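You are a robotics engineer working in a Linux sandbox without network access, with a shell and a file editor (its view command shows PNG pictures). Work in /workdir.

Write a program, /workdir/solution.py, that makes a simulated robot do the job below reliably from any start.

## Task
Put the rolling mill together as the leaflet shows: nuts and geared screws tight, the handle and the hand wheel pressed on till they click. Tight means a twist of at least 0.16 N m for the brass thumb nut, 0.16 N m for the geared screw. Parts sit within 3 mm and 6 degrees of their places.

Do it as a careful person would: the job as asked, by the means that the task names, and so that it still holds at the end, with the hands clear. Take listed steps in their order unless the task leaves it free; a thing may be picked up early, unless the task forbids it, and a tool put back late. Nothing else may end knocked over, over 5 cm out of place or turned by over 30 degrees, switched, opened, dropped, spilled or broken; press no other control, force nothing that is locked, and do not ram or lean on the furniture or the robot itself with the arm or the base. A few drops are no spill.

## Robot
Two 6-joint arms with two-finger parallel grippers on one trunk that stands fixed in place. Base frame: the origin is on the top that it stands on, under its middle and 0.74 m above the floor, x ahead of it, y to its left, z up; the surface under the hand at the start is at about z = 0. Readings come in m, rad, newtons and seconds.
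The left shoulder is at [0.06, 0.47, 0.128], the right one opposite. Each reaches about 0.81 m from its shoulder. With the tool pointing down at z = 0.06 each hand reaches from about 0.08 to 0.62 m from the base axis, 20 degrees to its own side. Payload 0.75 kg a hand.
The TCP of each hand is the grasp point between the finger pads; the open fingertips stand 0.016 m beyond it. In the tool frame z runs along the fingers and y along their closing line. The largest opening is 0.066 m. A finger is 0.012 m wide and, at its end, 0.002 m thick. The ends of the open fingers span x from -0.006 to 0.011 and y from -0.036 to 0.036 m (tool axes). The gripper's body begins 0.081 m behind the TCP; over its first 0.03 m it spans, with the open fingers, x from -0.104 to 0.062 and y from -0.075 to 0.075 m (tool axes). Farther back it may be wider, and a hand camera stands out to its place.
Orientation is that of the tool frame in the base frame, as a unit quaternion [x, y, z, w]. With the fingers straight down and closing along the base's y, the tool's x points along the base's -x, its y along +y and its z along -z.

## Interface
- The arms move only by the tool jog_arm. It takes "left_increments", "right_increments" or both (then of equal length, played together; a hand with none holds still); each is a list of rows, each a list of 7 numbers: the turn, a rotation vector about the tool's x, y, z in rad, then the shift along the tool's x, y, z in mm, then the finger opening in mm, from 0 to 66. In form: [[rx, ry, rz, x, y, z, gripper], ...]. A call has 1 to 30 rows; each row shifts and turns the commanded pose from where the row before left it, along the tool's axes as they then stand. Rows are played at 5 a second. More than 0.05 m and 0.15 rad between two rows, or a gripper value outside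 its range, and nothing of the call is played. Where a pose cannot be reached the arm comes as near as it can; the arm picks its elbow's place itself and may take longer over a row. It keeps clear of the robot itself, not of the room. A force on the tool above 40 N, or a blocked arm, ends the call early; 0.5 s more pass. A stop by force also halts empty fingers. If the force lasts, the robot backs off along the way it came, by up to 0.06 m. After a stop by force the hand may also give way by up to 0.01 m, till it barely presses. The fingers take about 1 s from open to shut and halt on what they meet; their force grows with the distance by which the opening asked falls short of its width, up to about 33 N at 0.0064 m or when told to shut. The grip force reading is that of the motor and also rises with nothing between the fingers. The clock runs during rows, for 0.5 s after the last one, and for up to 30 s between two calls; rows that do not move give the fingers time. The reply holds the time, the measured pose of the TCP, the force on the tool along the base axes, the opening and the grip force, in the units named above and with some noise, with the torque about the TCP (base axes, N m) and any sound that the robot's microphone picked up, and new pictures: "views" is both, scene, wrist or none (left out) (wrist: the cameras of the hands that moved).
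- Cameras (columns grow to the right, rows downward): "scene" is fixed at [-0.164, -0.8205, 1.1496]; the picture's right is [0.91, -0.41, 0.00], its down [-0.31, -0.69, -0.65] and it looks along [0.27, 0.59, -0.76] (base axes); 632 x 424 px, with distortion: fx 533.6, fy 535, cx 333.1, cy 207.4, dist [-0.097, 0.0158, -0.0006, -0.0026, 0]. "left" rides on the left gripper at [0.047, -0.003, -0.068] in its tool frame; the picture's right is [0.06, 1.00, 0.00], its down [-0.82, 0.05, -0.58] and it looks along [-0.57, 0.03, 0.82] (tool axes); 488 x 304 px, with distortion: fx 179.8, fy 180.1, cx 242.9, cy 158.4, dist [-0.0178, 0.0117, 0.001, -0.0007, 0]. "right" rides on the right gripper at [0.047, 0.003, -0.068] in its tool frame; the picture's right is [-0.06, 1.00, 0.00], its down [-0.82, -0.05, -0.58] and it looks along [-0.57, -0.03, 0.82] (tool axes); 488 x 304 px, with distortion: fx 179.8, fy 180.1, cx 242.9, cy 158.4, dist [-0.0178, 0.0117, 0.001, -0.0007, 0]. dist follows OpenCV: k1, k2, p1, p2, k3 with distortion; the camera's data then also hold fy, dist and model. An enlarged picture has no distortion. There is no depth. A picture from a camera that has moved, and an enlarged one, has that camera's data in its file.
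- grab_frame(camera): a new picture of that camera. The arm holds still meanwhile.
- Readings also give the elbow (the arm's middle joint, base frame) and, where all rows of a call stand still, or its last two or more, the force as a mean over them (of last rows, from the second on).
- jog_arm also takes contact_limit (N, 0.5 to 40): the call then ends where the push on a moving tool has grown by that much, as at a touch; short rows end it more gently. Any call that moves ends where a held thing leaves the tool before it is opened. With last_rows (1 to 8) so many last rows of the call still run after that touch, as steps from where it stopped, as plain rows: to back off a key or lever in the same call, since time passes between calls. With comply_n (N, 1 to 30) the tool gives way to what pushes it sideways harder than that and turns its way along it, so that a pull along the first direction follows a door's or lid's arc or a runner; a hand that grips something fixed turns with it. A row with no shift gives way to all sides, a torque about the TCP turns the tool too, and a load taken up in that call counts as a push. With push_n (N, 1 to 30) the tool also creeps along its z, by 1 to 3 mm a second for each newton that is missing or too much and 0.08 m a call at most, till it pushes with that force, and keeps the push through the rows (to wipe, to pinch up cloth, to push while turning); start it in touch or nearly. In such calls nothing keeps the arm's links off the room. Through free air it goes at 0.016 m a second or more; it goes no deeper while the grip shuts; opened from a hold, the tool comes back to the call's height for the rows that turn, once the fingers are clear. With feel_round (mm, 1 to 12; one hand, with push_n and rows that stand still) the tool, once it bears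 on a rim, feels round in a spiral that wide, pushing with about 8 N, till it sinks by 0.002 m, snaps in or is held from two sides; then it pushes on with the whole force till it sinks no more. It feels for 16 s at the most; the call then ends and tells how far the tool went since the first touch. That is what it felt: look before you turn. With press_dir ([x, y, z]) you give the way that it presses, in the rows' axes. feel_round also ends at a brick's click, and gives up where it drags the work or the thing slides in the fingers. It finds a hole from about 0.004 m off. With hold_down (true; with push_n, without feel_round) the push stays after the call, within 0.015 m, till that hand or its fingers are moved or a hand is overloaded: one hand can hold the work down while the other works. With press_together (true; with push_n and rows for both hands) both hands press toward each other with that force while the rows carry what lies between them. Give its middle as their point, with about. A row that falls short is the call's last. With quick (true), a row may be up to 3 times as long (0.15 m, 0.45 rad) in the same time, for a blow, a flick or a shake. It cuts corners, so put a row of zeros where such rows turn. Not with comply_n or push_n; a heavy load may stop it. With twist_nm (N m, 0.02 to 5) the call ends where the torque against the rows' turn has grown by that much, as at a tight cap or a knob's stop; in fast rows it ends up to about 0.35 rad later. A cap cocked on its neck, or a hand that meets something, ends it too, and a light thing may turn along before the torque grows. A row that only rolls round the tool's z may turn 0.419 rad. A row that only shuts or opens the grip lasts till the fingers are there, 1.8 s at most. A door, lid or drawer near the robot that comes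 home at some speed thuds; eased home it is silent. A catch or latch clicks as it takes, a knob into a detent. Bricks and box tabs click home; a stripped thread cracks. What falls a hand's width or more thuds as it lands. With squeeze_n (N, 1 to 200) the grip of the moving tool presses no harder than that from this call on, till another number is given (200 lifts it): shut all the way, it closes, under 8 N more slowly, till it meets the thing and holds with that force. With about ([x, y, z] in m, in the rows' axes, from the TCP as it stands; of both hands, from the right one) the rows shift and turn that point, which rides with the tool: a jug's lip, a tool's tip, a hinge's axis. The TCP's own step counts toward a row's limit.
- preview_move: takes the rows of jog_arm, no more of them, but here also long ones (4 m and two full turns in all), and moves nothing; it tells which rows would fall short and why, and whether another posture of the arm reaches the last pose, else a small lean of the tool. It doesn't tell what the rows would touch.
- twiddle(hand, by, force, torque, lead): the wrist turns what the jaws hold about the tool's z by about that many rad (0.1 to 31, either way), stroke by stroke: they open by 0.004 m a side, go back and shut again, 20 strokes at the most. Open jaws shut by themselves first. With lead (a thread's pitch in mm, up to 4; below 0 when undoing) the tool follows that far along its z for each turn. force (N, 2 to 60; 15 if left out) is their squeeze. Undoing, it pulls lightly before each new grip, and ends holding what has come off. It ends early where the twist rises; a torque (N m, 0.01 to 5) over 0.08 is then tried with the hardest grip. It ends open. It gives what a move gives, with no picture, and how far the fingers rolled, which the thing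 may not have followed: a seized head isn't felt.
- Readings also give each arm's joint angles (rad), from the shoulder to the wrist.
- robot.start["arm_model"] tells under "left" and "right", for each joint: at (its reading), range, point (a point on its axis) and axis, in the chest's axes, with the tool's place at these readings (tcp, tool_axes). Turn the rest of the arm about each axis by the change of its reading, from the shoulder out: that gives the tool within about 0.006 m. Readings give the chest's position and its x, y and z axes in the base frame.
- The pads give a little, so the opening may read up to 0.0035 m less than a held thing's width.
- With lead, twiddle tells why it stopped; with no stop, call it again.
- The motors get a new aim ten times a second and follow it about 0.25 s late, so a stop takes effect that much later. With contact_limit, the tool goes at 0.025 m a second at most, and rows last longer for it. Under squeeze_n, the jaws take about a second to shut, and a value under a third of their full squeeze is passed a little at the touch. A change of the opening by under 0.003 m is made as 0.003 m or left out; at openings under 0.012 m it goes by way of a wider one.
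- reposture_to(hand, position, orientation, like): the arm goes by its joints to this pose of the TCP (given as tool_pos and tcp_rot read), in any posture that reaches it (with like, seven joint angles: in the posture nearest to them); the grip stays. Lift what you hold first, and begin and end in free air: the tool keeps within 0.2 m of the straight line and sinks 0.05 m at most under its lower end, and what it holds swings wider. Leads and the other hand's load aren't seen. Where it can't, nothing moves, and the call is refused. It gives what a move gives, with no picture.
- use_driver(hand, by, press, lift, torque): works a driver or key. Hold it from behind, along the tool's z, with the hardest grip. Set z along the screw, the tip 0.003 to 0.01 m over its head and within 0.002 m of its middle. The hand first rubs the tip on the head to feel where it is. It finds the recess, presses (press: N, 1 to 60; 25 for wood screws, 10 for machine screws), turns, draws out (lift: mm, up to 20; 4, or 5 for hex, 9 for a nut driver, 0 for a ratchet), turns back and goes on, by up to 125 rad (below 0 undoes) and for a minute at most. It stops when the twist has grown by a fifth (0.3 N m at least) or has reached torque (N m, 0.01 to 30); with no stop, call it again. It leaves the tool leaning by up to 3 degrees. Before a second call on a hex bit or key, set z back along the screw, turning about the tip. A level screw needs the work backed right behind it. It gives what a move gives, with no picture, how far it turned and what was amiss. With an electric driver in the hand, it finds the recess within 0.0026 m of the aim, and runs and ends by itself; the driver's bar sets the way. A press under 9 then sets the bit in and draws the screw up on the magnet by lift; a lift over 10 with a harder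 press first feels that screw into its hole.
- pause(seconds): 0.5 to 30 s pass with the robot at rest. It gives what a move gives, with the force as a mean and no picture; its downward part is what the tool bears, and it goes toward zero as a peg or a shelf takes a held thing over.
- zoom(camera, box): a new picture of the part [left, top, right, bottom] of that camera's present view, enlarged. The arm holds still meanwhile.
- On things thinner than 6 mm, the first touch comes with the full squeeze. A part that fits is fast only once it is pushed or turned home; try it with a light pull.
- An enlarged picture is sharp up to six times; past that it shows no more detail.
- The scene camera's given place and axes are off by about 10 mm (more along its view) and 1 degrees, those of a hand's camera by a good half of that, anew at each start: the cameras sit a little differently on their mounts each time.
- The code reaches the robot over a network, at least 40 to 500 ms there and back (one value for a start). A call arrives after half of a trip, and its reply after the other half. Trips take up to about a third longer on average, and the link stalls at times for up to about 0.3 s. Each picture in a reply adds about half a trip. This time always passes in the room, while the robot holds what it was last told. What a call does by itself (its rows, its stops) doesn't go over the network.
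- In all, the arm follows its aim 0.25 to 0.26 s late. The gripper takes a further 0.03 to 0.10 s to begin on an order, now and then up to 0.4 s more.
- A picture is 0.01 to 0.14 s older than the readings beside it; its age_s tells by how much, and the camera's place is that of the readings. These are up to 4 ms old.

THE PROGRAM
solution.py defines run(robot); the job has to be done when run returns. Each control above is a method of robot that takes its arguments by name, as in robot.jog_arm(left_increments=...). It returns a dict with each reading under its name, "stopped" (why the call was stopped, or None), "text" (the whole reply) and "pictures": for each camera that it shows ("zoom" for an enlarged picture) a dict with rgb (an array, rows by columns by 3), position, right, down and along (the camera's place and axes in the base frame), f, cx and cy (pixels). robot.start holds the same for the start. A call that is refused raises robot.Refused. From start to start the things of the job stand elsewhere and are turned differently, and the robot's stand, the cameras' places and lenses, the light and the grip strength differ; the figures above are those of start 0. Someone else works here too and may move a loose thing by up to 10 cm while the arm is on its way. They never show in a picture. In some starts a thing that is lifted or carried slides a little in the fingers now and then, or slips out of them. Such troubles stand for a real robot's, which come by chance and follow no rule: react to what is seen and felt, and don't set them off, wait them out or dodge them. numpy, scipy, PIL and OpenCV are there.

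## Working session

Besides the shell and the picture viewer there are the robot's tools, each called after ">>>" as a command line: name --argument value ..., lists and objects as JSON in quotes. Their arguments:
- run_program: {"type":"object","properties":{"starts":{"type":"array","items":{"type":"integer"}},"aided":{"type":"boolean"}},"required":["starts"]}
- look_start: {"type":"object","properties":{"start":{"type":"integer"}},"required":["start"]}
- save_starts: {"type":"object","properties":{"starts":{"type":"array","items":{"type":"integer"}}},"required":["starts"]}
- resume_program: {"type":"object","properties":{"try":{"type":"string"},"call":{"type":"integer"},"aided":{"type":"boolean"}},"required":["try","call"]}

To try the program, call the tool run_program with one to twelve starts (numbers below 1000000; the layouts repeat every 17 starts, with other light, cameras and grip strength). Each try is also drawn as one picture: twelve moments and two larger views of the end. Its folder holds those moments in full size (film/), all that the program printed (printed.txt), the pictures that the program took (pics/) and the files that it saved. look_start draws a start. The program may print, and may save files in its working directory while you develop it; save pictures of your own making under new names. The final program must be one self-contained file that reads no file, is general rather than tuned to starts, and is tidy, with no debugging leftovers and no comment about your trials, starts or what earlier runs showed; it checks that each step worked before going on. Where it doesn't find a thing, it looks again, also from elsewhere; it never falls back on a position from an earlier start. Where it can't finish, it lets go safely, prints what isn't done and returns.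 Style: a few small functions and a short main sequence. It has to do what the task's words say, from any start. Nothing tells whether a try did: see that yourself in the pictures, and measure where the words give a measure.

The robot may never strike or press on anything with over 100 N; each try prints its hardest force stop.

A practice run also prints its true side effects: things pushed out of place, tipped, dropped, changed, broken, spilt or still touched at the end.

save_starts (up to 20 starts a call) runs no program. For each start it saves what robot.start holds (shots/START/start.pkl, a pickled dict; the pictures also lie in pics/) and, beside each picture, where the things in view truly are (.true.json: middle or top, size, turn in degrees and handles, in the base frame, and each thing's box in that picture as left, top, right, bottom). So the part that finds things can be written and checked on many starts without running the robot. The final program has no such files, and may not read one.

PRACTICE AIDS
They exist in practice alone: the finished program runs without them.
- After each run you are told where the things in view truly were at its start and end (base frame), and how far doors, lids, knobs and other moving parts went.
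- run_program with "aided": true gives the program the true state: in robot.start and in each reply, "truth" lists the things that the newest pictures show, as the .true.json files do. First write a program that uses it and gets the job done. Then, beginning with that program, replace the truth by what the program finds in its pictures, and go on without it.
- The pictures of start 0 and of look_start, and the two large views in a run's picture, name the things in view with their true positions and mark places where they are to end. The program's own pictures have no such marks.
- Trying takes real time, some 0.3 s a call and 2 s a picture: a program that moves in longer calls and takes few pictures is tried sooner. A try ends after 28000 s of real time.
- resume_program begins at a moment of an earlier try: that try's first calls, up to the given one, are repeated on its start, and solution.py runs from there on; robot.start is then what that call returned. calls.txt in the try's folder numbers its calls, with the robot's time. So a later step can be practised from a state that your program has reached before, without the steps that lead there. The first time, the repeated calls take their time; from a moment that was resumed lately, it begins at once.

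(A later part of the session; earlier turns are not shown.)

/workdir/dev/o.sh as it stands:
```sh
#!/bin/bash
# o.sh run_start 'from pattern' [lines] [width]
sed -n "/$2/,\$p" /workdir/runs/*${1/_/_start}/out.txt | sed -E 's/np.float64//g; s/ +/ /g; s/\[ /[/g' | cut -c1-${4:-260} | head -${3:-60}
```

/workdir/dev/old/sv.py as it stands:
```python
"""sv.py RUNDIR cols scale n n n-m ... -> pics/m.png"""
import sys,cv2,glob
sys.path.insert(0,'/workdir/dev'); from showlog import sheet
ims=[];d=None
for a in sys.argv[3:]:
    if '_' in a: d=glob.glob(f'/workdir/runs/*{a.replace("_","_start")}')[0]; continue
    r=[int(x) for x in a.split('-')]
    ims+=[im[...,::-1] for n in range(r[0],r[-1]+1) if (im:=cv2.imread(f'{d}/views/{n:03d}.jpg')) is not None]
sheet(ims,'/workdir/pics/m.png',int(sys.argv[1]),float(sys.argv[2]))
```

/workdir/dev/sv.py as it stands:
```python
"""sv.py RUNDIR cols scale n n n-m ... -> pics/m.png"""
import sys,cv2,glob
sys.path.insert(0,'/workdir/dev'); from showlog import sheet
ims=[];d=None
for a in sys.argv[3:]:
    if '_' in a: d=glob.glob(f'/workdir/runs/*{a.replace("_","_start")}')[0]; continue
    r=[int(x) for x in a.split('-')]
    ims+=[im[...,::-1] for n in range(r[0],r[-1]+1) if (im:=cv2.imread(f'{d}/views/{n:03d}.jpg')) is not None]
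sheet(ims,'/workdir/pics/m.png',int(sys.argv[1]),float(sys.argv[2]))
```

>>> run_program --starts '[0,7,9,1,2,3,5,6,8,10,11,12]'

```text
start 0: the program ran to its end; ended at 654 s after 374 calls; force stops 0; side effects: none; picture: runs/020_start0/film.png
truly, at the start (base frame, m): mill frame middle [0.279, 0.048, 0.073], turned -95.0 degrees; short bronze bearing middle [0.15, 0.169, 0.011], turned 75.0 degrees; tall bronze bearing middle [0.424, -0.039, 0.018], turned -80.0 degrees; black pressure block middle [0.142, 0.228, 0.009], turned -108.0 degrees; short bronze bearing middle [0.188, 0.521, 0.011], turned 25.0 degrees; tall bronze bearing middle [0.406, 0.106, 0.018], turned 41.0 degrees; black pressure block middle [0.522, 0.302, 0.009], turned 99.0 degrees; plain roller middle [0.383, 0.304, 0.032], turned -180.0 degrees; grooved roller middle [0.445, 0.317, 0.032], turned -180.0 degrees; gear guard middle [0.276, 0.413, 0.058], turned -90.0 degrees; feed table middle [0.374, -0.431, 0.033], turned -95.0 degrees; red bridge middle [0.432, -0.157, 0.03], turned -90.0 degrees; mill washer middle [0.281, -0.197, 0.018], turned -90.0 degrees; mill washer middle [0.239, -0.197, 0.018], turned -90.0 degrees; brass gear middle [0.142, -0.237, 0.015], turned 160.0 degrees; brass thumb nut middle [0.276, -0.239, 0.016], turned -83.0 degrees
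truly, at the end (base frame, m): mill frame middle [0.28, 0.05, 0.073], turned -95.0 degrees; short bronze bearing middle [0.15, 0.169, 0.011], turned 75.0 degrees; tall bronze bearing middle [0.424, -0.039, 0.018], turned -80.0 degrees; black pressure block middle [0.142, 0.228, 0.009], turned -108.0 degrees; short bronze bearing middle [0.188, 0.521, 0.011], turned 25.0 degrees; tall bronze bearing middle [0.406, 0.106, 0.018], turned 41.0 degrees; black pressure block middle [0.522, 0.302, 0.009], turned 99.0 degrees; plain roller middle [0.383, 0.304, 0.032], turned -180.0 degrees; grooved roller middle [0.445, 0.317, 0.032], turned -180.0 degrees; gear guard middle [0.276, 0.413, 0.058], turned -90.0 degrees; feed table middle [0.374, -0.431, 0.033], turned -95.0 degrees; red bridge middle [0.281, 0.05, 0.139], turned -95.0 degrees; brass gear middle [0.142, -0.237, 0.015], turned 160.0 degrees; brass thumb nut middle [0.302, 0.0, 0.137], turned -112.0 degrees; geared screw middle [0.403, -0.269, 0.035], turned 8.0 degrees; brass thumb nut middle [0.258, 0.1, 0.137], turned 24.0 degrees

start 7: the program ran to its end; ended at 425 s after 269 calls; force stops 0; side effects: none; picture: runs/020_start7/film.png
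truly, at the start (base frame, m): mill frame middle [0.304, 0.04, 0.073], turned -90.0 degrees; short bronze bearing middle [0.519, 0.322, 0.011], turned 150.0 degrees; tall bronze bearing middle [0.168, -0.023, 0.018], turned 37.0 degrees; black pressure block middle [0.221, 0.317, 0.018], turned -5.0 degrees; short bronze bearing middle [0.109, 0.132, 0.011], turned -130.0 degrees; tall bronze bearing middle [0.452, 0.104, 0.018], turned 3.0 degrees; black pressure block middle [0.283, 0.532, 0.009], turned -10.0 degrees; plain roller middle [0.381, 0.29, 0.032], turned 180.0 degrees; grooved roller middle [0.443, 0.303, 0.032], turned 180.0 degrees; gear guard middle [0.274, 0.4, 0.058], turned -90.0 degrees; feed table middle [0.412, -0.44, 0.033], turned -172.0 degrees; red bridge middle [0.429, -0.175, 0.03], turned -90.0 degrees; mill washer middle [0.278, -0.215, 0.018], turned -90.0 degrees; mill washer middle [0.236, -0.215, 0.018], turned -90.0 degrees; brass gear middle [0.253, -0.403, 0.015], turned 86.0 degrees; brass thumb nut middle [0.093, -0.225, 0.007], turned -140.0 degrees
truly, at the end (base frame, m): mill frame middle [0.306, 0.041, 0.073], turned -89.0 degrees; short bronze bearing middle [0.519, 0.322, 0.011], turned 150.0 degrees; tall bronze bearing middle [0.168, -0.023, 0.018], turned 37.0 degrees; black pressure block middle [0.221, 0.317, 0.018], turned -5.0 degrees; short bronze bearing middle [0.109, 0.132, 0.011], turned -130.0 degrees; tall bronze bearing middle [0.452, 0.104, 0.018], turned 3.0 degrees; black pressure block middle [0.283, 0.532, 0.009], turned -10.0 degrees; plain roller middle [0.381, 0.29, 0.032], turned 180.0 degrees; grooved roller middle [0.443, 0.303, 0.032], turned 180.0 degrees; gear guard middle [0.274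, 0.4, 0.058], turned -90.0 degrees; feed table middle [0.412, -0.44, 0.033], turned -172.0 degrees; red bridge middle [0.306, 0.041, 0.139], turned -89.0 degrees; mill washer middle [0.278, -0.215, 0.018], turned -90.0 degrees; mill washer middle [0.236, -0.215, 0.018], turned -90.0 degrees; brass gear middle [0.253, -0.403, 0.015], turned 86.0 degrees; brass thumb nut middle [0.093, -0.225, 0.007], turned -140.0 degrees

start 9: the program ran to its end; ended at 317 s after 141 calls; force stops 0; side effects: none; picture: runs/020_start9/film.png
truly, at the start (base frame, m): mill frame middle [0.311, 0.046, 0.073], turned -90.0 degrees; short bronze bearing middle [0.193, -0.018, 0.011], turned 145.0 degrees; tall bronze bearing middle [0.425, 0.429, 0.027], turned 73.0 degrees; black pressure block middle [0.412, 0.075, 0.009], turned 130.0 degrees; short bronze bearing middle [0.205, 0.125, 0.011], turned 173.0 degrees; tall bronze bearing middle [0.422, 0.0, 0.018], turned 84.0 degrees; black pressure block middle [0.277, 0.529, 0.009], turned -3.0 degrees; plain roller middle [0.383, 0.304, 0.032], turned -180.0 degrees; grooved roller middle [0.445, 0.317, 0.032], turned -180.0 degrees; gear guard middle [0.276, 0.413, 0.058], turned -90.0 degrees; feed table middle [0.575, -0.252, 0.033], turned -31.0 degrees; red bridge middle [0.429, -0.175, 0.03], turned -90.0 degrees; mill washer middle [0.278, -0.215, 0.018], turned -90.0 degrees; mill washer middle [0.236, -0.215, 0.018], turned -90.0 degrees; brass gear middle [0.521, -0.325, 0.015], turned 177.0 degrees; brass thumb nut middle [0.412, -0.054, 0.007], turned -43.0 degrees
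truly, at the end (base frame, m): mill frame middle [0.311, 0.046, 0.073], turned -90.0 degrees; short bronze bearing middle [0.193, -0.018, 0.011], turned 145.0 degrees; tall bronze bearing middle [0.425, 0.429, 0.027], turned 73.0 degrees; black pressure block middle [0.412, 0.075, 0.009], turned 130.0 degrees; short bronze bearing middle [0.205, 0.125, 0.011], turned 173.0 degrees; tall bronze bearing middle [0.422, 0.0, 0.018], turned 84.0 degrees; black pressure block middle [0.277, 0.529, 0.009], turned -3.0 degrees; plain roller middle [0.383, 0.304, 0.032], turned -180.0 degrees; grooved roller middle [0.445, 0.317, 0.032], turned -180.0 degrees; gear guard middle [0.276, 0.413, 0.058], turned -90.0 degrees; feed table middle [0.575, -0.252, 0.033], turned -31.0 degrees; red bridge middle [0.312, 0.046, 0.139], turned -90.0 degrees; mill washer middle [0.278, -0.215, 0.018], turned -90.0 degrees; brass gear middle [0.311, 0.055, 0.169], turned -141.0 degrees; brass thumb nut middle [0.412, -0.054, 0.007], turned -43.0 degrees; geared screw middle [0.301, -0.161, 0.035], turned 7.0 degrees

start 1: the program ran to its end; ended at 228 s after 111 calls; force stops 0; side effects: none; picture: runs/020_start1/film.png
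truly, at the start (base frame, m): mill frame middle [0.303, 0.03, 0.073], turned -89.0 degrees; short bronze bearing middle [0.403, 0.079, 0.011], turned -36.0 degrees; tall bronze bearing middle [0.441, 0.156, 0.018], turned -98.0 degrees; black pressure block middle [0.323, 0.254, 0.018], turned 6.0 degrees; short bronze bearing middle [0.122, 0.152, 0.011], turned -12.0 degrees; tall bronze bearing middle [0.277, 0.284, 0.027], turned -13.0 degrees; black pressure block middle [0.135, 0.049, 0.009], turned 132.0 degrees; plain roller middle [0.379, 0.308, 0.032], turned 177.0 degrees; grooved roller middle [0.441, 0.319, 0.032], turned 177.0 degrees; gear guard middle [0.277, 0.423, 0.058], turned -93.0 degrees; feed table middle [0.503, -0.417, 0.033], turned 72.0 degrees; red bridge middle [0.429, -0.175, 0.03], turned -90.0 degrees; mill washer middle [0.278, -0.215, 0.018], turned -90.0 degrees; mill washer middle [0.236, -0.215, 0.018], turned -90.0 degrees; brass gear middle [0.281, -0.411, 0.015], turned -88.0 degrees; brass thumb nut middle [0.191, -0.014, 0.007], turned 31.0 degrees
truly, at the end (base frame, m): mill frame middle [0.303, 0.03, 0.073], turned -89.0 degrees; short bronze bearing middle [0.403, 0.079, 0.011], turned -36.0 degrees; tall bronze bearing middle [0.441, 0.156, 0.018], turned -98.0 degrees; black pressure block middle [0.323, 0.254, 0.018], turned 6.0 degrees; short bronze bearing middle [0.122, 0.152, 0.011], turned -12.0 degrees; tall bronze bearing middle [0.277, 0.284, 0.027], turned -13.0 degrees; black pressure block middle [0.135, 0.049, 0.009], turned 132.0 degrees; plain roller middle [0.379, 0.308, 0.032], turned 177.0 degrees; grooved roller middle [0.441, 0.319, 0.032], turned 177.0 degrees; gear guard middle [0.277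, 0.423, 0.058], turned -93.0 degrees; feed table middle [0.503, -0.417, 0.033], turned 72.0 degrees; red bridge middle [0.429, -0.175, 0.03], turned -90.0 degrees; mill washer middle [0.278, -0.215, 0.018], turned -90.0 degrees; mill washer middle [0.236, -0.215, 0.018], turned -90.0 degrees; brass gear middle [0.281, -0.411, 0.015], turned -88.0 degrees; brass thumb nut middle [0.191, -0.014, 0.007], turned 31.0 degrees

start 2: the program ran to its end; ended at 248 s after 111 calls; force stops 0; side effects: none; picture: runs/020_start2/film.png
truly, at the start (base frame, m): mill frame middle [0.291, 0.032, 0.073], turned -89.0 degrees; short bronze bearing middle [0.151, 0.048, 0.011], turned -105.0 degrees; tall bronze bearing middle [0.16, 0.169, 0.018], turned -37.0 degrees; black pressure block middle [0.376, 0.521, 0.009], turned -8.0 degrees; short bronze bearing middle [0.533, 0.325, 0.011], turned -140.0 degrees; tall bronze bearing middle [0.403, -0.01, 0.018], turned 78.0 degrees; black pressure block middle [0.419, 0.116, 0.009], turned -140.0 degrees; plain roller middle [0.386, 0.318, 0.032], turned -178.0 degrees; grooved roller middle [0.448, 0.333, 0.032], turned -178.0 degrees; gear guard middle [0.277, 0.424, 0.058], turned -88.0 degrees; feed table middle [0.555, -0.349, 0.033], turned 37.0 degrees; red bridge middle [0.42, -0.165, 0.03], turned -88.0 degrees; mill washer middle [0.27, -0.21, 0.018], turned -88.0 degrees; mill washer middle [0.228, -0.211, 0.018], turned -88.0 degrees; brass thumb nut middle [0.444, 0.05, 0.007], turned -102.0 degrees; geared screw middle [0.185, -0.017, 0.026], turned 179.0 degrees
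truly, at the end (base frame, m): mill frame middle [0.291, 0.032, 0.073], turned -89.0 degrees; short bronze bearing middle [0.151, 0.048, 0.011], turned -105.0 degrees; tall bronze bearing middle [0.16, 0.169, 0.018], turned -37.0 degrees; black pressure block middle [0.376, 0.521, 0.009], turned -8.0 degrees; short bronze bearing middle [0.533, 0.325, 0.011], turned -140.0 degrees; tall bronze bearing middle [0.403, -0.01, 0.018], turned 78.0 degrees; black pressure block middle [0.419, 0.116, 0.009], turned -140.0 degrees; plain roller middle [0.386, 0.318, 0.032], turned -178.0 degrees; grooved roller middle [0.448, 0.333, 0.032], turned -178.0 degrees; gear guard middle [0.277, 0.424, 0.058], turned -88.0 degrees; feed table middle [0.555, -0.349, 0.033], turned 37.0 degrees; red bridge middle [0.42, -0.165, 0.03], turned -88.0 degrees; mill washer middle [0.27, -0.21, 0.018], turned -88.0 degrees; mill washer middle [0.228, -0.211, 0.018], turned -88.0 degrees; brass thumb nut middle [0.444, 0.05, 0.007], turned -102.0 degrees; geared screw middle [0.185, -0.017, 0.026], turned 179.0 degrees

start 3: the program ran to its end; ended at 250 s after 111 calls; force stops 0; side effects: none; picture: runs/020_start3/film.png
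truly, at the start (base frame, m): mill frame middle [0.304, 0.04, 0.073], turned -90.0 degrees; short bronze bearing middle [0.143, 0.056, 0.011], turned -2.0 degrees; tall bronze bearing middle [0.603, 0.382, 0.018], turned -173.0 degrees; black pressure block middle [0.199, 0.338, 0.015], turned -84.0 degrees; short bronze bearing middle [0.168, -0.026, 0.011], turned -30.0 degrees; tall bronze bearing middle [0.39, 0.464, 0.015], turned -85.0 degrees; black pressure block middle [0.47, 0.032, 0.009], turned 51.0 degrees; plain roller middle [0.377, 0.284, 0.032], turned 180.0 degrees; grooved roller middle [0.439, 0.297, 0.032], turned 180.0 degrees; gear guard middle [0.271, 0.395, 0.058], turned -90.0 degrees; feed table middle [0.421, -0.289, 0.042], turned 83.0 degrees; red bridge middle [0.429, -0.175, 0.03], turned -90.0 degrees; mill washer middle [0.278, -0.215, 0.018], turned -90.0 degrees; mill washer middle [0.236, -0.215, 0.018], turned -90.0 degrees; brass gear middle [0.243, -0.141, 0.024], turned -46.0 degrees; brass thumb nut middle [0.133, -0.36, 0.007], turned -71.0 degrees
truly, at the end (base frame, m): mill frame middle [0.304, 0.04, 0.073], turned -90.0 degrees; short bronze bearing middle [0.143, 0.056, 0.011], turned -2.0 degrees; tall bronze bearing middle [0.603, 0.382, 0.018], turned -173.0 degrees; black pressure block middle [0.199, 0.338, 0.015], turned -84.0 degrees; short bronze bearing middle [0.168, -0.026, 0.011], turned -30.0 degrees; tall bronze bearing middle [0.39, 0.464, 0.015], turned -85.0 degrees; black pressure block middle [0.47, 0.032, 0.009], turned 51.0 degrees; plain roller middle [0.377, 0.284, 0.032], turned 180.0 degrees; grooved roller middle [0.439, 0.297, 0.032], turned 180.0 degrees; gear guard middle [0.271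, 0.395, 0.058], turned -90.0 degrees; feed table middle [0.421, -0.289, 0.042], turned 83.0 degrees; red bridge middle [0.429, -0.175, 0.03], turned -90.0 degrees; mill washer middle [0.278, -0.215, 0.018], turned -90.0 degrees; mill washer middle [0.236, -0.215, 0.018], turned -90.0 degrees; brass gear middle [0.243, -0.141, 0.024], turned -46.0 degrees; brass thumb nut middle [0.133, -0.36, 0.007], turned -71.0 degrees

start 5: the program ran to its end; ended at 242 s after 111 calls; force stops 0; side effects: none; picture: runs/020_start5/film.png
truly, at the start (base frame, m): mill frame middle [0.302, 0.031, 0.073], turned -94.0 degrees; short bronze bearing middle [0.431, 0.111, 0.011], turned 52.0 degrees; tall bronze bearing middle [0.294, 0.348, 0.027], turned 1.0 degrees; black pressure block middle [0.095, 0.248, 0.009], turned 1.0 degrees; short bronze bearing middle [0.215, 0.513, 0.011], turned 12.0 degrees; tall bronze bearing middle [0.347, 0.167, 0.023], turned 9.0 degrees; black pressure block middle [0.172, 0.131, 0.009], turned -99.0 degrees; plain roller middle [0.383, 0.304, 0.032], turned -180.0 degrees; grooved roller middle [0.445, 0.317, 0.032], turned -180.0 degrees; gear guard middle [0.276, 0.413, 0.058], turned -90.0 degrees; feed table middle [0.228, -0.381, 0.023], turned -105.0 degrees; red bridge middle [0.429, -0.175, 0.03], turned -90.0 degrees; mill washer middle [0.278, -0.215, 0.018], turned -90.0 degrees; mill washer middle [0.236, -0.215, 0.018], turned -90.0 degrees; brass gear middle [0.256, -0.41, 0.015], turned -58.0 degrees; brass thumb nut middle [0.149, 0.035, 0.007], turned -129.0 degrees
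truly, at the end (base frame, m): mill frame middle [0.302, 0.031, 0.073], turned -94.0 degrees; short bronze bearing middle [0.431, 0.111, 0.011], turned 52.0 degrees; tall bronze bearing middle [0.294, 0.348, 0.027], turned 1.0 degrees; black pressure block middle [0.095, 0.248, 0.009], turned 1.0 degrees; short bronze bearing middle [0.215, 0.513, 0.011], turned 12.0 degrees; tall bronze bearing middle [0.347, 0.167, 0.023], turned 9.0 degrees; black pressure block middle [0.172, 0.131, 0.009], turned -99.0 degrees; plain roller middle [0.383, 0.304, 0.032], turned -180.0 degrees; grooved roller middle [0.445, 0.317, 0.032], turned -180.0 degrees; gear guard middle [0.276, 0.413, 0.058], turned -90.0 degrees; red bridge middle [0.429, -0.175, 0.03], turned -90.0 degrees; mill washer middle [0.278, -0.215, 0.018], turned -90.0 degrees; brass gear middle [0.256, -0.41, 0.015], turned -58.0 degrees; brass thumb nut middle [0.149, 0.035, 0.007], turned -129.0 degrees; geared screw middle [0.354, -0.384, 0.026], turned 29.0 degrees; brass thumb nut middle [0.073, -0.183, 0.007], turned 132.0 degrees

start 6: the program ran to its end; ended at 231 s after 112 calls; force stops 0; side effects: none; picture: runs/020_start6/film.png
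truly, at the start (base frame, m): mill frame middle [0.295, 0.038, 0.073], turned -64.0 degrees; short bronze bearing middle [0.325, 0.526, 0.011], turned 91.0 degrees; tall bronze bearing middle [0.399, 0.462, 0.023], turned -39.0 degrees; black pressure block middle [0.035, 0.139, 0.009], turned 157.0 degrees; short bronze bearing middle [0.192, 0.488, 0.011], turned -158.0 degrees; tall bronze bearing middle [0.296, 0.272, 0.027], turned 120.0 degrees; black pressure block middle [0.537, 0.33, 0.009], turned 87.0 degrees; plain roller middle [0.383, 0.303, 0.032], turned -180.0 degrees; grooved roller middle [0.445, 0.316, 0.032], turned -180.0 degrees; gear guard middle [0.276, 0.413, 0.058], turned -90.0 degrees; feed table middle [0.335, -0.421, 0.033], turned -170.0 degrees; red bridge middle [0.429, -0.175, 0.03], turned -90.0 degrees; mill washer middle [0.278, -0.215, 0.018], turned -90.0 degrees; mill washer middle [0.236, -0.215, 0.018], turned -90.0 degrees; brass gear middle [0.14, -0.334, 0.015], turned 125.0 degrees; brass thumb nut middle [0.444, 0.104, 0.007], turned 68.0 degrees
truly, at the end (base frame, m): mill frame middle [0.295, 0.038, 0.073], turned -64.0 degrees; short bronze bearing middle [0.325, 0.526, 0.011], turned 91.0 degrees; tall bronze bearing middle [0.399, 0.462, 0.023], turned -39.0 degrees; black pressure block middle [0.035, 0.139, 0.009], turned 157.0 degrees; short bronze bearing middle [0.192, 0.488, 0.011], turned -158.0 degrees; tall bronze bearing middle [0.296, 0.272, 0.027], turned 120.0 degrees; black pressure block middle [0.537, 0.33, 0.009], turned 87.0 degrees; plain roller middle [0.383, 0.303, 0.032], turned -180.0 degrees; grooved roller middle [0.445, 0.316, 0.032], turned -180.0 degrees; gear guard middle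 [0.276, 0.413, 0.058], turned -90.0 degrees; feed table middle [0.335, -0.421, 0.033], turned -170.0 degrees; red bridge middle [0.429, -0.175, 0.03], turned -90.0 degrees; mill washer middle [0.278, -0.215, 0.018], turned -90.0 degrees; mill washer middle [0.236, -0.215, 0.018], turned -90.0 degrees; brass gear middle [0.14, -0.334, 0.015], turned 125.0 degrees; brass thumb nut middle [0.444, 0.104, 0.007], turned 68.0 degrees

start 8: the program ran to its end; ended at 226 s after 111 calls; force stops 0; side effects: none; picture: runs/020_start8/film.png
truly, at the start (base frame, m): mill frame middle [0.3, 0.004, 0.073], turned -88.0 degrees; short bronze bearing middle [0.27, 0.144, 0.02], turned -57.0 degrees; tall bronze bearing middle [0.461, 0.127, 0.027], turned 91.0 degrees; black pressure block middle [0.129, 0.173, 0.009], turned 84.0 degrees; short bronze bearing middle [0.167, 0.344, 0.011], turned -170.0 degrees; tall bronze bearing middle [0.521, 0.304, 0.018], turned 62.0 degrees; black pressure block middle [0.273, 0.272, 0.018], turned 16.0 degrees; plain roller middle [0.383, 0.254, 0.032], turned -180.0 degrees; grooved roller middle [0.445, 0.267, 0.032], turned -180.0 degrees; gear guard middle [0.276, 0.363, 0.058], turned -90.0 degrees; feed table middle [0.122, -0.334, 0.033], turned -141.0 degrees; red bridge middle [0.542, -0.309, 0.021], turned 113.0 degrees; mill washer middle [0.278, -0.265, 0.018], turned -90.0 degrees; mill washer middle [0.236, -0.265, 0.018], turned -90.0 degrees; brass gear middle [0.45, -0.122, 0.02], turned -125.0 degrees; brass thumb nut middle [0.396, -0.362, 0.016], turned -112.0 degrees
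truly, at the end (base frame, m): mill frame middle [0.3, 0.004, 0.073], turned -88.0 degrees; short bronze bearing middle [0.27, 0.144, 0.02], turned -57.0 degrees; tall bronze bearing middle [0.461, 0.127, 0.027], turned 91.0 degrees; black pressure block middle [0.129, 0.173, 0.009], turned 84.0 degrees; short bronze bearing middle [0.167, 0.344, 0.011], turned -170.0 degrees; tall bronze bearing middle [0.521, 0.304, 0.018], turned 62.0 degrees; black pressure block middle [0.273, 0.272, 0.018], turned 16.0 degrees; plain roller middle [0.383, 0.254, 0.032], turned -180.0 degrees; grooved roller middle [0.445, 0.267, 0.032], turned -180.0 degrees; gear guard middle [0.276, 0.363, 0.058], turned -90.0 degrees; feed table middle [0.122, -0.334, 0.033], turned -141.0 degrees; red bridge middle [0.542, -0.309, 0.021], turned 113.0 degrees; brass gear middle [0.45, -0.122, 0.02], turned -125.0 degrees; brass thumb nut middle [0.396, -0.362, 0.016], turned -112.0 degrees; geared screw middle [0.445, -0.055, 0.026], turned 89.0 degrees; brass thumb nut middle [0.419, 0.031, 0.007], turned -92.0 degrees

start 10: the program ran to its end; ended at 255 s after 111 calls; force stops 0; side effects: none; picture: runs/020_start10/film.png
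truly, at the start (base frame, m): mill frame middle [0.327, 0.057, 0.073], turned -89.0 degrees; short bronze bearing middle [0.433, 0.178, 0.02], turned 152.0 degrees; tall bronze bearing middle [0.141, 0.198, 0.018], turned -101.0 degrees; black pressure block middle [0.213, 0.208, 0.018], turned -65.0 degrees; short bronze bearing middle [0.189, 0.499, 0.011], turned -159.0 degrees; tall bronze bearing middle [0.313, 0.263, 0.027], turned 153.0 degrees; black pressure block middle [0.341, 0.518, 0.009], turned 123.0 degrees; plain roller middle [0.383, 0.303, 0.032], turned 180.0 degrees; grooved roller middle [0.445, 0.316, 0.032], turned -180.0 degrees; gear guard middle [0.276, 0.413, 0.058], turned -90.0 degrees; feed table middle [0.517, -0.399, 0.033], turned 129.0 degrees; red bridge middle [0.429, -0.175, 0.03], turned -90.0 degrees; mill washer middle [0.278, -0.215, 0.018], turned -90.0 degrees; brass gear middle [0.342, -0.453, 0.015], turned -109.0 degrees; brass thumb nut middle [0.415, -0.043, 0.007], turned 127.0 degrees; geared screw middle [0.519, -0.239, 0.026], turned -6.0 degrees
truly, at the end (base frame, m): mill frame middle [0.327, 0.057, 0.073], turned -89.0 degrees; short bronze bearing middle [0.433, 0.178, 0.02], turned 152.0 degrees; tall bronze bearing middle [0.141, 0.198, 0.018], turned -101.0 degrees; black pressure block middle [0.213, 0.208, 0.018], turned -65.0 degrees; short bronze bearing middle [0.189, 0.499, 0.011], turned -159.0 degrees; tall bronze bearing middle [0.313, 0.263, 0.027], turned 153.0 degrees; black pressure block middle [0.341, 0.518, 0.009], turned 123.0 degrees; plain roller middle [0.383, 0.303, 0.032], turned 180.0 degrees; grooved roller middle [0.445, 0.316, 0.032], turned -180.0 degrees; gear guard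 middle [0.276, 0.413, 0.058], turned -90.0 degrees; feed table middle [0.517, -0.399, 0.033], turned 129.0 degrees; red bridge middle [0.429, -0.175, 0.03], turned -90.0 degrees; mill washer middle [0.278, -0.215, 0.018], turned -90.0 degrees; mill washer middle [0.236, -0.215, 0.018], turned -90.0 degrees; brass gear middle [0.342, -0.453, 0.015], turned -109.0 degrees; brass thumb nut middle [0.415, -0.043, 0.007], turned 127.0 degrees

start 11: the program ran to its end; ended at 259 s after 111 calls; force stops 0; side effects: none; picture: runs/020_start11/film.png
truly, at the start (base frame, m): mill frame middle [0.293, 0.056, 0.073], turned -91.0 degrees; short bronze bearing middle [0.301, 0.272, 0.02], turned 96.0 degrees; tall bronze bearing middle [0.184, 0.398, 0.023], turned 67.0 degrees; black pressure block middle [0.248, 0.347, 0.018], turned -178.0 degrees; short bronze bearing middle [0.191, 0.205, 0.016], turned -146.0 degrees; tall bronze bearing middle [0.588, 0.294, 0.018], turned 100.0 degrees; black pressure block middle [0.397, 0.479, 0.014], turned 37.0 degrees; plain roller middle [0.378, 0.316, 0.032], turned -178.0 degrees; grooved roller middle [0.439, 0.331, 0.032], turned -178.0 degrees; gear guard middle [0.268, 0.423, 0.058], turned -88.0 degrees; feed table middle [0.457, -0.245, 0.042], turned 18.0 degrees; red bridge middle [0.435, 0.043, 0.021], turned -120.0 degrees; mill washer middle [0.278, -0.215, 0.018], turned -90.0 degrees; mill washer middle [0.236, -0.215, 0.018], turned -90.0 degrees; brass gear middle [0.369, -0.296, 0.024], turned -73.0 degrees; brass thumb nut middle [0.172, 0.017, 0.007], turned 130.0 degrees
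truly, at the end (base frame, m): mill frame middle [0.293, 0.056, 0.073], turned -91.0 degrees; short bronze bearing middle [0.301, 0.272, 0.02], turned 96.0 degrees; tall bronze bearing middle [0.184, 0.398, 0.023], turned 67.0 degrees; black pressure block middle [0.248, 0.347, 0.018], turned -178.0 degrees; short bronze bearing middle [0.191, 0.205, 0.016], turned -146.0 degrees; tall bronze bearing middle [0.588, 0.294, 0.018], turned 100.0 degrees; black pressure block middle [0.397, 0.479, 0.014], turned 37.0 degrees; plain roller middle [0.378, 0.316, 0.032], turned -178.0 degrees; grooved roller middle [0.439, 0.331, 0.032], turned -178.0 degrees; gear guard middle [0.268, 0.423, 0.058], turned -88.0 degrees; feed table middle [0.457, -0.245, 0.042], turned 18.0 degrees; red bridge middle [0.435, 0.043, 0.021], turned -120.0 degrees; mill washer middle [0.278, -0.215, 0.018], turned -90.0 degrees; mill washer middle [0.236, -0.215, 0.018], turned -90.0 degrees; brass gear middle [0.369, -0.296, 0.024], turned -73.0 degrees; brass thumb nut middle [0.172, 0.017, 0.007], turned 130.0 degrees

start 12: the program ran to its end; ended at 244 s after 111 calls; force stops 0; side effects: none; picture: runs/020_start12/film.png
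truly, at the start (base frame, m): mill frame middle [0.299, 0.044, 0.073], turned -88.0 degrees; short bronze bearing middle [0.16, 0.033, 0.011], turned -144.0 degrees; tall bronze bearing middle [0.468, 0.159, 0.023], turned 1.0 degrees; black pressure block middle [0.296, 0.231, 0.018], turned -112.0 degrees; short bronze bearing middle [0.243, 0.504, 0.011], turned -21.0 degrees; tall bronze bearing middle [0.13, 0.297, 0.018], turned -23.0 degrees; black pressure block middle [0.105, 0.164, 0.009], turned -118.0 degrees; plain roller middle [0.388, 0.305, 0.032], turned 180.0 degrees; grooved roller middle [0.45, 0.318, 0.032], turned 180.0 degrees; gear guard middle [0.281, 0.414, 0.058], turned -90.0 degrees; feed table middle [0.414, -0.161, 0.042], turned -1.0 degrees; red bridge middle [0.57, -0.269, 0.021], turned -136.0 degrees; mill washer middle [0.278, -0.215, 0.018], turned -90.0 degrees; mill washer middle [0.236, -0.215, 0.018], turned -90.0 degrees; brass gear middle [0.092, -0.124, 0.015], turned 154.0 degrees; brass thumb nut middle [0.396, -0.286, 0.016], turned 26.0 degrees
truly, at the end (base frame, m): mill frame middle [0.299, 0.044, 0.073], turned -88.0 degrees; short bronze bearing middle [0.16, 0.033, 0.011], turned -144.0 degrees; tall bronze bearing middle [0.468, 0.159, 0.023], turned 1.0 degrees; black pressure block middle [0.296, 0.231, 0.018], turned -112.0 degrees; short bronze bearing middle [0.243, 0.504, 0.011], turned -21.0 degrees; tall bronze bearing middle [0.13, 0.297, 0.018], turned -23.0 degrees; black pressure block middle [0.105, 0.164, 0.009], turned -118.0 degrees; plain roller middle [0.388, 0.305, 0.032], turned 180.0 degrees; grooved roller middle [0.45, 0.318, 0.032], turned 180.0 degrees; gear guard middle [0.281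, 0.414, 0.058], turned -90.0 degrees; feed table middle [0.414, -0.161, 0.042], turned -1.0 degrees; red bridge middle [0.57, -0.269, 0.021], turned -136.0 degrees; mill washer middle [0.278, -0.215, 0.018], turned -90.0 degrees; brass gear middle [0.092, -0.124, 0.015], turned 154.0 degrees; brass thumb nut middle [0.396, -0.286, 0.016], turned 26.0 degrees; geared screw middle [0.295, -0.066, 0.021], turned -96.0 degrees
```

```bash
cd /workdir/dev; awk 'NR%7==2' /tmp/mon.txt | awk '{print $3}' | sort -n | tail -1; sed -n 8,14p /tmp/mon.txt; ./o.sh 020_0 'PLAN thumb' 52 330 | grep -v -E "near|at part|gripped|in hand|identify"
```

```text
2920
08:39:56
Mem:            3984         323        3575          13         311        3661
  RSS %CPU CMD
13784  0.4 /process_api --firecracker-init --addr 0.0.0.0:2024 --max-ws-buffer-size 32768 --block-lo
 5176  0.0 bash /dev/fd/3
1
[68 135s v23] PLAN thumb nut [395. 18. 7.] left 0.7 w 21.6 tilt 0 0 drop 7.5 direct
[84 173s v28] look (True, True) mill 0.71 [-0.4 -0.4 0.3 0. -0.1 0.4] load 0.58 [0. 0.4 0.8 -0.3 0.2 -0. ] [-0.79 1.56 30.78]
[86 180s v28] sink [0.13 -0.06 6.65] to 9 [0.7 0.5 6.8]
[91 185s v30] guesses [(0.68, [-0.5, 0.6, -0.0]), (0.69, [-0.2, -0.8, -3.4]), (0.67, [-0.4, 0.2, -1.1]), (0.69, [-0.6, 1.0, 1.0]), (0.68, [-0.7, 2.0, 3.1]), (0.67, [-0.8, 2.2, 3.5])] True
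[91 185s v30] inspect 0.69 [0.86 0.1 -3.39] 0.8
[91 185s v30] PLAN thumb nut [255. 100. 141.] left 0.0 w 21.6 tilt 1 0 drop 7.5 direct
[103 204s v34] look (True, True) mill 0.72 [0.5 -0.2 0.6 0.1 0. 0.5] load 0.63 [0. 0.3 0.6 -0.8 0.1 -0. ] [-1.8 1.15 27.07]
[105 209s v34] sink [-0.4 -0.05 7.81] to 9 [1. -1.4 0.7]
[110 214s v36] guesses [(0.71, [-0.6, 0.8, -0.1]), (0.72, [-0.4, -0.6, -3.4]), (0.7, [-0.5, 0.3, -1.1]), (0.69, [-0.6, 1.2, 1.1]), (0.68, [-0.8, 2.2, 3.0]), (0.68, [-0.8, 2.4, 3.4])] True
[110 214s v36] inspect 0.72 [0.79 -0.02 -3.4 ] 0.4
[110 214s v36] PLAN thumb nut [255. 100. 142.] left 0.0 w 21.6 tilt 0 0 drop 7.5 direct
[123 234s v40] look (True, True) mill 0.67 [-0.3 -0.3 0.3 0.1 0.1 0.4] load 0.65 [0.1 0.3 0.5 0. -0.2 0. ] [0.25 0.14 27.06]
[125 240s v40] sink [-0.2 0.29 7.6 ] to 9 [-0.2 0.1 1.6]
[130 245s v42] guesses [(0.72, [-0.7, 0.9, 0.0]), (0.67, [-0.2, -0.7, -3.5]), (0.73, [-0.7, 0.5, -1.0]), (0.71, [-0.7, 1.4, 1.2]), (0.71, [-0.8, 2.3, 3.2]), (0.7, [-0.8, 2.4, 3.6])] True
[130 245s v42] inspect 0.73 [-0.05 -0.74 -1.04] 1.1
[133 255s v43] over left 0.7 [-0.6 -1.4 0.6 0.8 -0.2 -0. ]
[134 258s v43] stroke from [0.4 -0.1 1.8 -0.2 -0.1 0.1]
[136 263s v43] rolled 5.29 w 21.6 21.2 twist -0.0 [1.4 -0.1 -4.26] [1.2 -1.2 -0.1]
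[139 268s v44] at 0.58 [1.8 -0.75 6.44] in tool [0.02 -1.57 15.49]
[142 273s v44] stroke from [-0.5 -0.3 1.6 -0.2 -0.3 -0.1]
[144 279s v44] rolled 5.29 w 22.3 22.3 twist -0.009 [0.22 0.65 0.1 ] [2.1 -4.4 0.5]
[147 283s v45] at 0.75 [2.73 -0.98 6.37] in tool [2.29 -0.68 20.78]
[150 288s v45] stroke from [-0.2 -0.1 2.9 -0.2 -0.1 -0.1]
[152 294s v45] rolled 5.3 w 22.0 22.0 twist 0.02 [0.59 0.35 -2.02] [1.8 -3.8 -0.1]
[155 298s v46] at 0.77 [2.9 -0.67 6.32] in tool [1.58 -1.1 19.16]
[157 302s v46] stroke from [0.4 -0.4 4.2 -0. 0.1 -0.4]
[159 307s v46] rolled 5.29 w 21.6 21.2 twist 0.04 [0.7 0.02 -5.67] [0.2 -1.6 3.7]
[162 312s v47] at 0.71 [3.37 -0.6 5.55] in tool [1.31 1.08 14.64]
[163 314s v47] stroke from [0.5 -0.1 3.1 0.3 0. -0.4]
[165 320s v47] rolled 5.29 w 22.3 22.3 twist 0.019 [0.87 0.29 -3.49] [2.4 -4.3 0. ]
[168 324s v48] at 0.73 [3.3 -0.38 5.17] in tool [2.03 -1.82 18.71]
[171 329s v48] stroke from [-0.4 1.2 5.5 -0.1 -0.2 0.1]
[173 334s v48] rolled 5.29 w 21.6 21.2 twist -0.002 [0.81 0.39 -5.99] [3.3 -5.2 -4.2]
[176 339s v49] at 0.67 [2.81 -0.35 4.13] in tool [1.31 -1.84 16.93]
[179 344s v49] stroke from [2.7 -1.3 4.3 0.2 0.6 -0.3]
[181 350s v49] rolled 5.29 w 20.9 20.9 twist 0.025 [4.2 -1.91 -4.46] [2.1 -7. -3. ]
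[184 356s v50] at 0.64 [2.45 -0.18 3.06] in tool [0.51 0.92 20. ]
[187 361s v50] stroke from [1. 0. 6.9 -0. 0.1 -0.3]
[189 364s v50] > jog_arm stopped in row 5 (left hand): the torque grew by the amount asked; the commanded pose is now the measured one
```

```bash
cd /workdir/dev; ./o.sh 020_0 '^.189 ' 60 700 | grep -v -E "near|at part|gripped|in hand|identify|stroke from|guesses| at 0"; echo; ./o.sh 020_7 'PLAN geared' 100 800 | grep -v -E "near|at part|gripped|in hand|identify|stroke from|look"
```

```text
[189 364s v50] > jog_arm stopped in row 5 (left hand): the torque grew by the amount asked; the commanded pose is now the measured one
[189 364s v50] rolled 1.63 w 22.0 19.8 twist -0.138 [-6.57 1.51 -7.12] [0.5 -0.5 3.5]
[210 388s v51] TORQUE [(0, (-0.012)), ((0.049), 0.21), ((0.071), 0.23), ((0.1), 0.25), ((0.128), 0.26), ((0.164), 0.19), ((0.195), 0.2), ((0.228), 0.17), ((0.266), 0.12), ((0.292), 0.12), ((0.332), 0.1), ((0.364), 0.05), ((0.436), 0.12), ((0.465), 0.12), ((0.486), 0.24), ((0.514), 0.24), ((0.538), 0.28), ((0.558), 0.31)] None
[216 396s v53] inspect 0.69 [0.01 -0.8 0.23] 3.8
[216 396s v53] checkpoint 13
[216 396s v53] cpu 7.9
[216 396s v53] PLAN thumb nut [274. -238. 16.] right 0.9 w 21.6 tilt 8 7 drop 7.5 direct
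[231 428s v58] look (True, True) mill 0.57 [-0. 0.4 -0.9 0.2 0.1 0. ] load 0.67 [0. 0.1 0.1 -0.5 0.1 -0. ] [-1.94 1.07 31.06]
[235 437s v58] sink [-2.4 -0.21 16.05] to 9 [1.2 3.3 10.3]
[236 442s v58] > jog_arm the right tool went since the first touch: [-0.0007, -0.0027, -0.0105] stopped in row 2 (right hand): it sank and bears again, or is held from two sides; the commanded pose is now the measured one
[236 442s v58] felt [0.4 -0.65 5.39] [0.3 0. 1.8]
[241 447s v60] inspect 0.71 [1.28 -0.28 -0.59] 3.4
[245 458s v61] over left 0.61 [-0.5 -0.9 0.5 -0.9 0.7 0. ]
[250 469s v61] rolled 5.3 w 21.2 21.2 twist 0.01 [-0.84 -0.16 -0.83] [-1.8 0.7 1.9]
[258 486s v62] rolled 5.3 w 21.6 21.2 twist 0.02 [-0.59 -0.35 -3.21] [-5.3 7.5 -0.7]
[266 501s v63] rolled 5.3 w 22.3 21.6 twist -0.008 [-0.68 -0.48 -3.01] [-1.6 4.1 0. ]
[274 516s v64] rolled 5.3 w 22.3 22.3 twist -0.001 [-1.01 0.04 -4.77] [1.3 -2.3 3.5]
[280 529s v65] rolled 5.29 w 21.2 21.2 twist -0.011 [-0.64 -0.26 -6.64] [-0.4 -0.2 3.7]
[288 544s v66] rolled 5.3 w 22.0 21.2 twist 0.03 [0.01 -0.6 -3.94] [0.8 -2.8 8.3]
[296 559s v67] rolled 5.3 w 22.3 21.2 twist 0.03 [-1.12 0.1 -7.12] [-1.7 1. 3.3]
[304 574s v68] > jog_arm stopped in row 5 (left hand): the torque grew by the amount asked; the commanded pose is now the measured one
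[304 574s v68] rolled 1.74 w 22.0 21.2 twist -0.06 [-3.37 0.23 -7.95] [0.5 0.1 0.2]
[368 644s v69] TORQUE [(0, (0.017)), ((0.055), 0.17), ((0.087), 0.13), ((0.115), 0.18), ((0.141), 0.22), ((0.164), 0.23), ((0.196), 0.22), ((0.224), 0.26), ((0.251), 0.27), ((0.275), 0.28), ((0.307), 0.35), ((0.337), 0.33), ((0.37), 0.32), ((0.402), 0.27), ((0.437), 0.23), ((0.464), 0.23), ((0.497), 0.24), ((0.535), 0.16), ((0.559), 0.21), ((0.598), 0.18), ((0.631), 0.13), ((0.662), 0.12), ((0.695), 0.1), ((0.73), 0.11), ((0.764), 0.03), ((0.827), 0.14), ((0.848), 0.22), ((0.874), 0.26), ((0.898), 0.33), ((0.921), 0.37), ((0.948), 0.44), ((0.98), 0.4), ((1.006), 0.37), ((1.044), 0.37), ((1.073), 0.39), ((1.108), 0.3), ((1.147), 0.29), ((1.173), 0.32), ((1.206), 0.3), ((1.237), 0.26), ((1.265
[374 653s v71] inspect 0.6 [0.76 -0.87 0.51] 2.2
[374 653s v71] checkpoint 14
[374 653s v71] cpu 4.9

[25 40s v9] PLAN geared screw [344. -223. 38.] right 1.2 w 46.6 tilt 22 23 drop 10.5 direct
[39 70s v14] sink [-0.18 0.26 12.04] to 12 [3.6 8.7 -0.7]
[44 74s v16] guesses [(0.8, [-0.1, 0.2, -0.2]), (0.32, [-0.4, 0.1, -10.7]), (0.8, [0.0, -0.3, -1.0]), (0.81, [-0.2, 0.7, 0.4]), (0.4, [-0.3, -0.1, 10.4])] True
[44 74s v16] inspect 0.81 [0.85 -0.12 0.44] 0.3
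[48 85s v17] over left 0.81 [-0.3 1.2 0.6 0.2 -0.3 0. ]
[52 94s v17] rolled 5.29 w 46.3 46.3 twist 0.054 [-0.3 0.32 -0.6 ] [-1. 1.1 0.7]
[55 98s v18] at 0.85 [1.93 -1.07 9.6 ] in tool [-0.04 1.46 58.93]
[58 107s v18] rolled 5.29 w 46.3 46.3 twist 0.065 [-0.62 0.72 -3.95] [2.3 -3.7 0.2]
[61 112s v19] at 0.85 [1.93 -1.11 8.1 ] in tool [0.17 -0.6 56.81]
[66 122s v19] rolled 5.29 w 46.3 46.3 twist 0.05 [0.31 0.17 -2.27] [2.2 -3.4 -0.8]
[69 126s v20] at 0.85 [1.83 -1.01 6.79] in tool [-0.18 1.88 59.71]
[73 135s v20] rolled 5.29 w 46.3 46.3 twist 0.061 [-0.51 0.55 -4.91] [0.8 -2.2 0.3]
[76 139s v21] at 0.83 [1.68 -0.75 5.58] in tool [0.73 0.27 58.81]
[79 147s v21] rolled 5.29 w 46.3 46.3 twist 0.03 [1.05 0.12 -4.58] [1.1 -1.6 -0.5]
[82 151s v22] at 0.83 [1.85 -1.15 4.17] in tool [-1.33 1.42 59.88]
[87 163s v22] rolled 5.29 w 46.3 46.3 twist 0.037 [-0.74 1.01 -7.1 ] [2.6 -4.4 0.5]
[90 168s v23] at 0.85 [1.89 -1.14 2.82] in tool [2.26 0.8 59.85]
[95 177s v23] rolled 5.29 w 46.3 46.3 twist 0.055 [-0.3 1.11 -8.6 ] [0.9 -2.7 0.1]
[98 182s v24] at 0.85 [2.02 -0.25 1.84] in tool [2.73 0.78 58.4 ]
[103 189s v24] > jog_arm stopped in row 3 (left hand): the torque grew by the amount asked; the commanded pose is now the measured one
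[103 189s v24] rolled 0.52 w 46.3 46.4 twist -0.134 [0.48 2. -7.98] [-1.9 1.7 0.2]
[106 191s v25] at 0.86 [2.5 -1.23 1.26] in tool [1.63 1.94 58.85]
[108 194s v25] TORQUE [(0, (-0.015)), ((0.039), 0.33)] None
[114 201s v27] guesses [(0.82, [-0.1, 0.2, 1.0]), (0.82, [0.3, 0.5, 1.9]), (0.39, [-0.0, -0.0, 12.0]), (0.4, [0.0, 0.3, 13.1]), (0.41, [0.1, 0.6, 13.9])] True
[114 201s v27] inspect 0.82 [0.13 -0.13 0.99] 0.3
[114 201s v27] checkpoint 15
[114 201s v27] cpu 5.6
[114 201s v27] PLAN geared screw [487. -321. 26.] right 0.1 w 46.6 tilt 8 7 drop 10.5 direct
[131 233s v32] sink [-0.78 0.54 14.85] to 12 [2.8 5.8 0.5]
[132 235s v32] sink [-0.81 0.5 11.22] to 9.0 [0.3 0.7 -0.2]
[137 239s v34] guesses [(0.82, [-0.1, 0.2, -0.0]), (0.82, [-0.1, -0.8, -2.2]), (0.82, [-0.1, -0.4, -1.1]), (0.81, [-0.2, 0.6, 0.9]), (0.81, [-0.3, 1.0, 1.6])] True
[137 239s v34] inspect 0.82 [0.2 -0.16 -0.02] 0.3
[140 248s v35] over right 0.81 [0.4 -1.8 0.4 0.1 -0.3 0. ]
[143 256s v35] rolled 5.29 w 46.3 46.3 twist 0.031 [-1.59 0.28 0.7 ] [1.1 2.8 -0.9]
[146 261s v36] at 0.85 [-1.48 -0.03 9.97] in tool [-0.56 1.79 61.93]
[151 272s v36] rolled 5.29 w 46.3 46.3 twist 0.06 [-1.53 0.54 0.08] [3.3 4.4 -0.3]
[154 277s v37] at 0.83 [-1.57 -0.05 8.88] in tool [0.6 0.35 57.02]
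[159 286s v37] rolled 5.3 w 46.3 46.3 twist 0.02 [-1.32 0.08 -3.91] [3.1 4.5 -0.2]
[162 291s v38] at 0.83 [-1.46 0.32 7.32] in tool [0.47 1.35 57.66]
[167 300s v38] rolled 5.29 w 46.3 46.3 twist 0.011 [-1.41 1.23 0.95] [0.8 2. -1.6]
[170 304s v39] at 0.82 [-1.69 0.22 6.06] in tool [-0.34 1.34 62.06]
[175 315s v39] rolled 5.29 w 46.3 46.3 twist 0.05 [-1.79 1.02 -8.99] [3.1 4.9 -0.6]
[178 319s v40] at 0.82 [-1.64 0.15 4.68] in tool [2.43 0.04 53.72]
[183 330s v40] rolled 5.29 w 46.3 46.3 twist 0.041 [-0.39 1.15 -3.01] [1.3 1.6 4. ]
[186 335s v41] at 0.84 [-2.14 1.13 3.31] in tool [-0.46 1.65 60.55]
[191 346s v41] rolled 5.3 w 46.3 46.3 twist 0.091 [-0.72 0.47 -3.15] [1.5 4.6 -1.4]
[194 351s v42] at 0.8 [-1.84 0.86 2.22] in tool [-1.42 0.49 64.77]
[199 359s v42] > jog_arm stopped in row 3 (right hand): the torque grew by the amount asked; the commanded pose is now the measured one
[199 359s v42] rolled 0.48 w 46.3 46.4 twist -0.229 [2.32 -0.56 -5.89] [0.9 2.5 2.6]
[202 361s v43] at 0.83 [-1.38 1.52 1.79] in tool [-0.73 -0.7 59.91]
[263 416s v43] TORQUE [(0, (-0.05)), ((0.041), 0.26), ((0.072), 0.23), ((0.1), 0.27), ((0.128), 0.31), ((0.154), 0.34), ((0.186), 0.33), ((0.215), 0.33), ((0.249), 0.33), ((0.268), 0.46), ((0.274), 0.61), ((0.293), 0.75), ((0.322), 0.75), ((0.345), 0.79), ((0.405), 0.56), ((0.425), 0.56), ((0.451), 0.66), ((0.479), 0.63), ((0.499), 0.76), ((0.524), 0.78), ((0.569), 0.64), ((0.613), 0.55), ((0.644), 0.54), ((0.66), 0.6), ((0.686), 0.72), ((0.708), 0.76), ((0.736), 0.79), ((0.797), 0.49), ((0.815), 0.6), ((0.841), 0.68), ((0.867), 0.69), ((0.895), 0.72), ((0.919), 0.78), ((0.942), 0.81), ((0.998), 0.58), ((1.016), 0.6), ((1.077), 0.38), ((1.105), 0.46), ((1.129), 0.49), ((1.18), 0.35), ((1.209), 0.33), ((1.232), 0.32), ((1.28), 0.22), ((1.306), 0.25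), ((1.342), 0.26), ((1.351), 0.4), ((1.377
[269 424s v45] guesses [(0.79, [0.1, -0.1, 1.0]), (0.8, [-0.4, -0.1, 2.0]), (0.8, [-0.9, 0.1, 2.8]), (0.39, [-0.3, -0.0, 12.9]), (0.4, [-0.5, -0.0, 13.8])] True
[269 424s v45] inspect 0.8 [0.39 0.25 1.97] 0.4
[269 424s v45] checkpoint 16
[269 424s v45] cpu 6.0
```

```bash
cd /workdir/dev; ./o.sh 020_9 'PLAN brass' 90 260 | grep -v -E "near|at part|gripped|identify|stroke from"; grep -h -E "^\[.*(wall|world)" ../runs/020_start*/out.txt | sed -E 's/world.*missing/missing/' | cut -c1-120
```

```text
[25 41s v9] PLAN brass gear [521. -327. 15.] right 1.1 w 17.6 tilt 15 15 drop 0.0 direct
[34 60s v12] in hand True 0.74 17.1 [-0. -0.5 -0.2 -0.6 -0.1 0. ]
[38 67s v14] look (True, True) mill 0.8 [0.2 -0.5 0.5 0.1 -0.1 0.1] load 0.81 [-0. -0.1 -0.1 -0. 0.1 -0. ] [-0.47 0.91 20.03]
[40 72s v14] sink [0.7 -0.45 3.08] to 3 [4.9 9. 0. ]
[41 74s v14] sink [-0.26 -0.37 0.18] to -1.5 [-0.3 -0.7 3.3]
[46 80s v16] guesses [(0.8, [0.2, -0.3, 0.1]), (0.79, [0.2, 0.3, 0.9]), (0.34, [0.0, -1.3, 10.2])] True
[46 80s v16] inspect 0.8 [-0.34 -0.02 0.06] 0.2
[46 80s v16] checkpoint 17
[46 80s v16] cpu 2.7
[46 80s v16] PLAN handle [377. -381. 8.] right 10.7 w 11.8 tilt 0 90 drop 3.7 direct
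[55 101s v19] in hand True 0.92 10.8 [0.6 -1. 0. -0.3 -0.1 -1. ]
[60 111s v21] look (True, True) mill 0.6 [-0.7 0.2 -0.1 -0.1 0.1 0.4] load 0.87 [0.1 -0.5 0.2 0.2 0.5 -0.5] [1.81 -1.68 20.56]
[62 116s v21] sink [-0.34 0.64 11.31] to 4 [-1.6 -2.6 7.8]
[63 128s v21] > jog_arm the right tool went since the first touch: [-0.0014, -0.0045, -0.0091] stopped in row 2 (right hand): it sank and bears again, or is held from two sides; the commanded pose is now the measured one
[63 128s v21] felt [3.83 -1.17 2.21] [0.1 -1.3 0.1]
[68 137s v23] wide look 0.44
[69 137s v24] guesses [(0.29, [1.8, 0.0, -1.7]), (0.29, [2.2, -0.0, -6.3]), (0.3, [-0.0, 0.4, 1.6]), (0.28, [0.7, 1.7, 10.7]), (0.29, [-0.1, 1.4, 9.1])] True
[69 137s v24] MISHAP the handle is not in the mill [267. 35. 284.]
[76 158s v26] search 0 [('handle', [257.0, 161.0, 15.0], (0.46), 20)]
[76 158s v26] PLAN handle [257. 161. 15.] left 4.6 w 17 tilt 33 30 drop 2.5 direct
[78 170s v27] MISHAP the handle is not there [217. 141. 84.]
[85 186s v29] search 0 []
[90 204s v31] search 1 []
[115 258s v43] search 2 []
[141 316s v55] search 3 [('handle', [468.0, 367.0, 17.0], (0.47), 90)]
[141 316s v55] no plan
[141 316s v55] FAILED 18
[59 109s v27] wall 645.0
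[59 109s v27] missing []
[59 124s v27] wall 647.0
[59 124s v27] missing []
[59 124s v27] wall 645.0
[59 124s v27] missing []
[59 117s v27] wall 643.0
[59 117s v27] missing ['geared screw']
[59 121s v27] wall 647.0
[59 121s v27] missing []
[59 120s v27] wall 649.0
[59 120s v27] missing ['handle']
[59 119s v27] wall 649.0
[59 119s v27] missing ['feed table']
[60 113s v27] wall 641.0
[60 113s v27] missing []
[59 108s v27] wall 595.0
[59 108s v27] missing []
```

```bash
cd /workdir/dev; python3 sv.py 3 0.7 020_9 19-27
```

```text
(no output)
```

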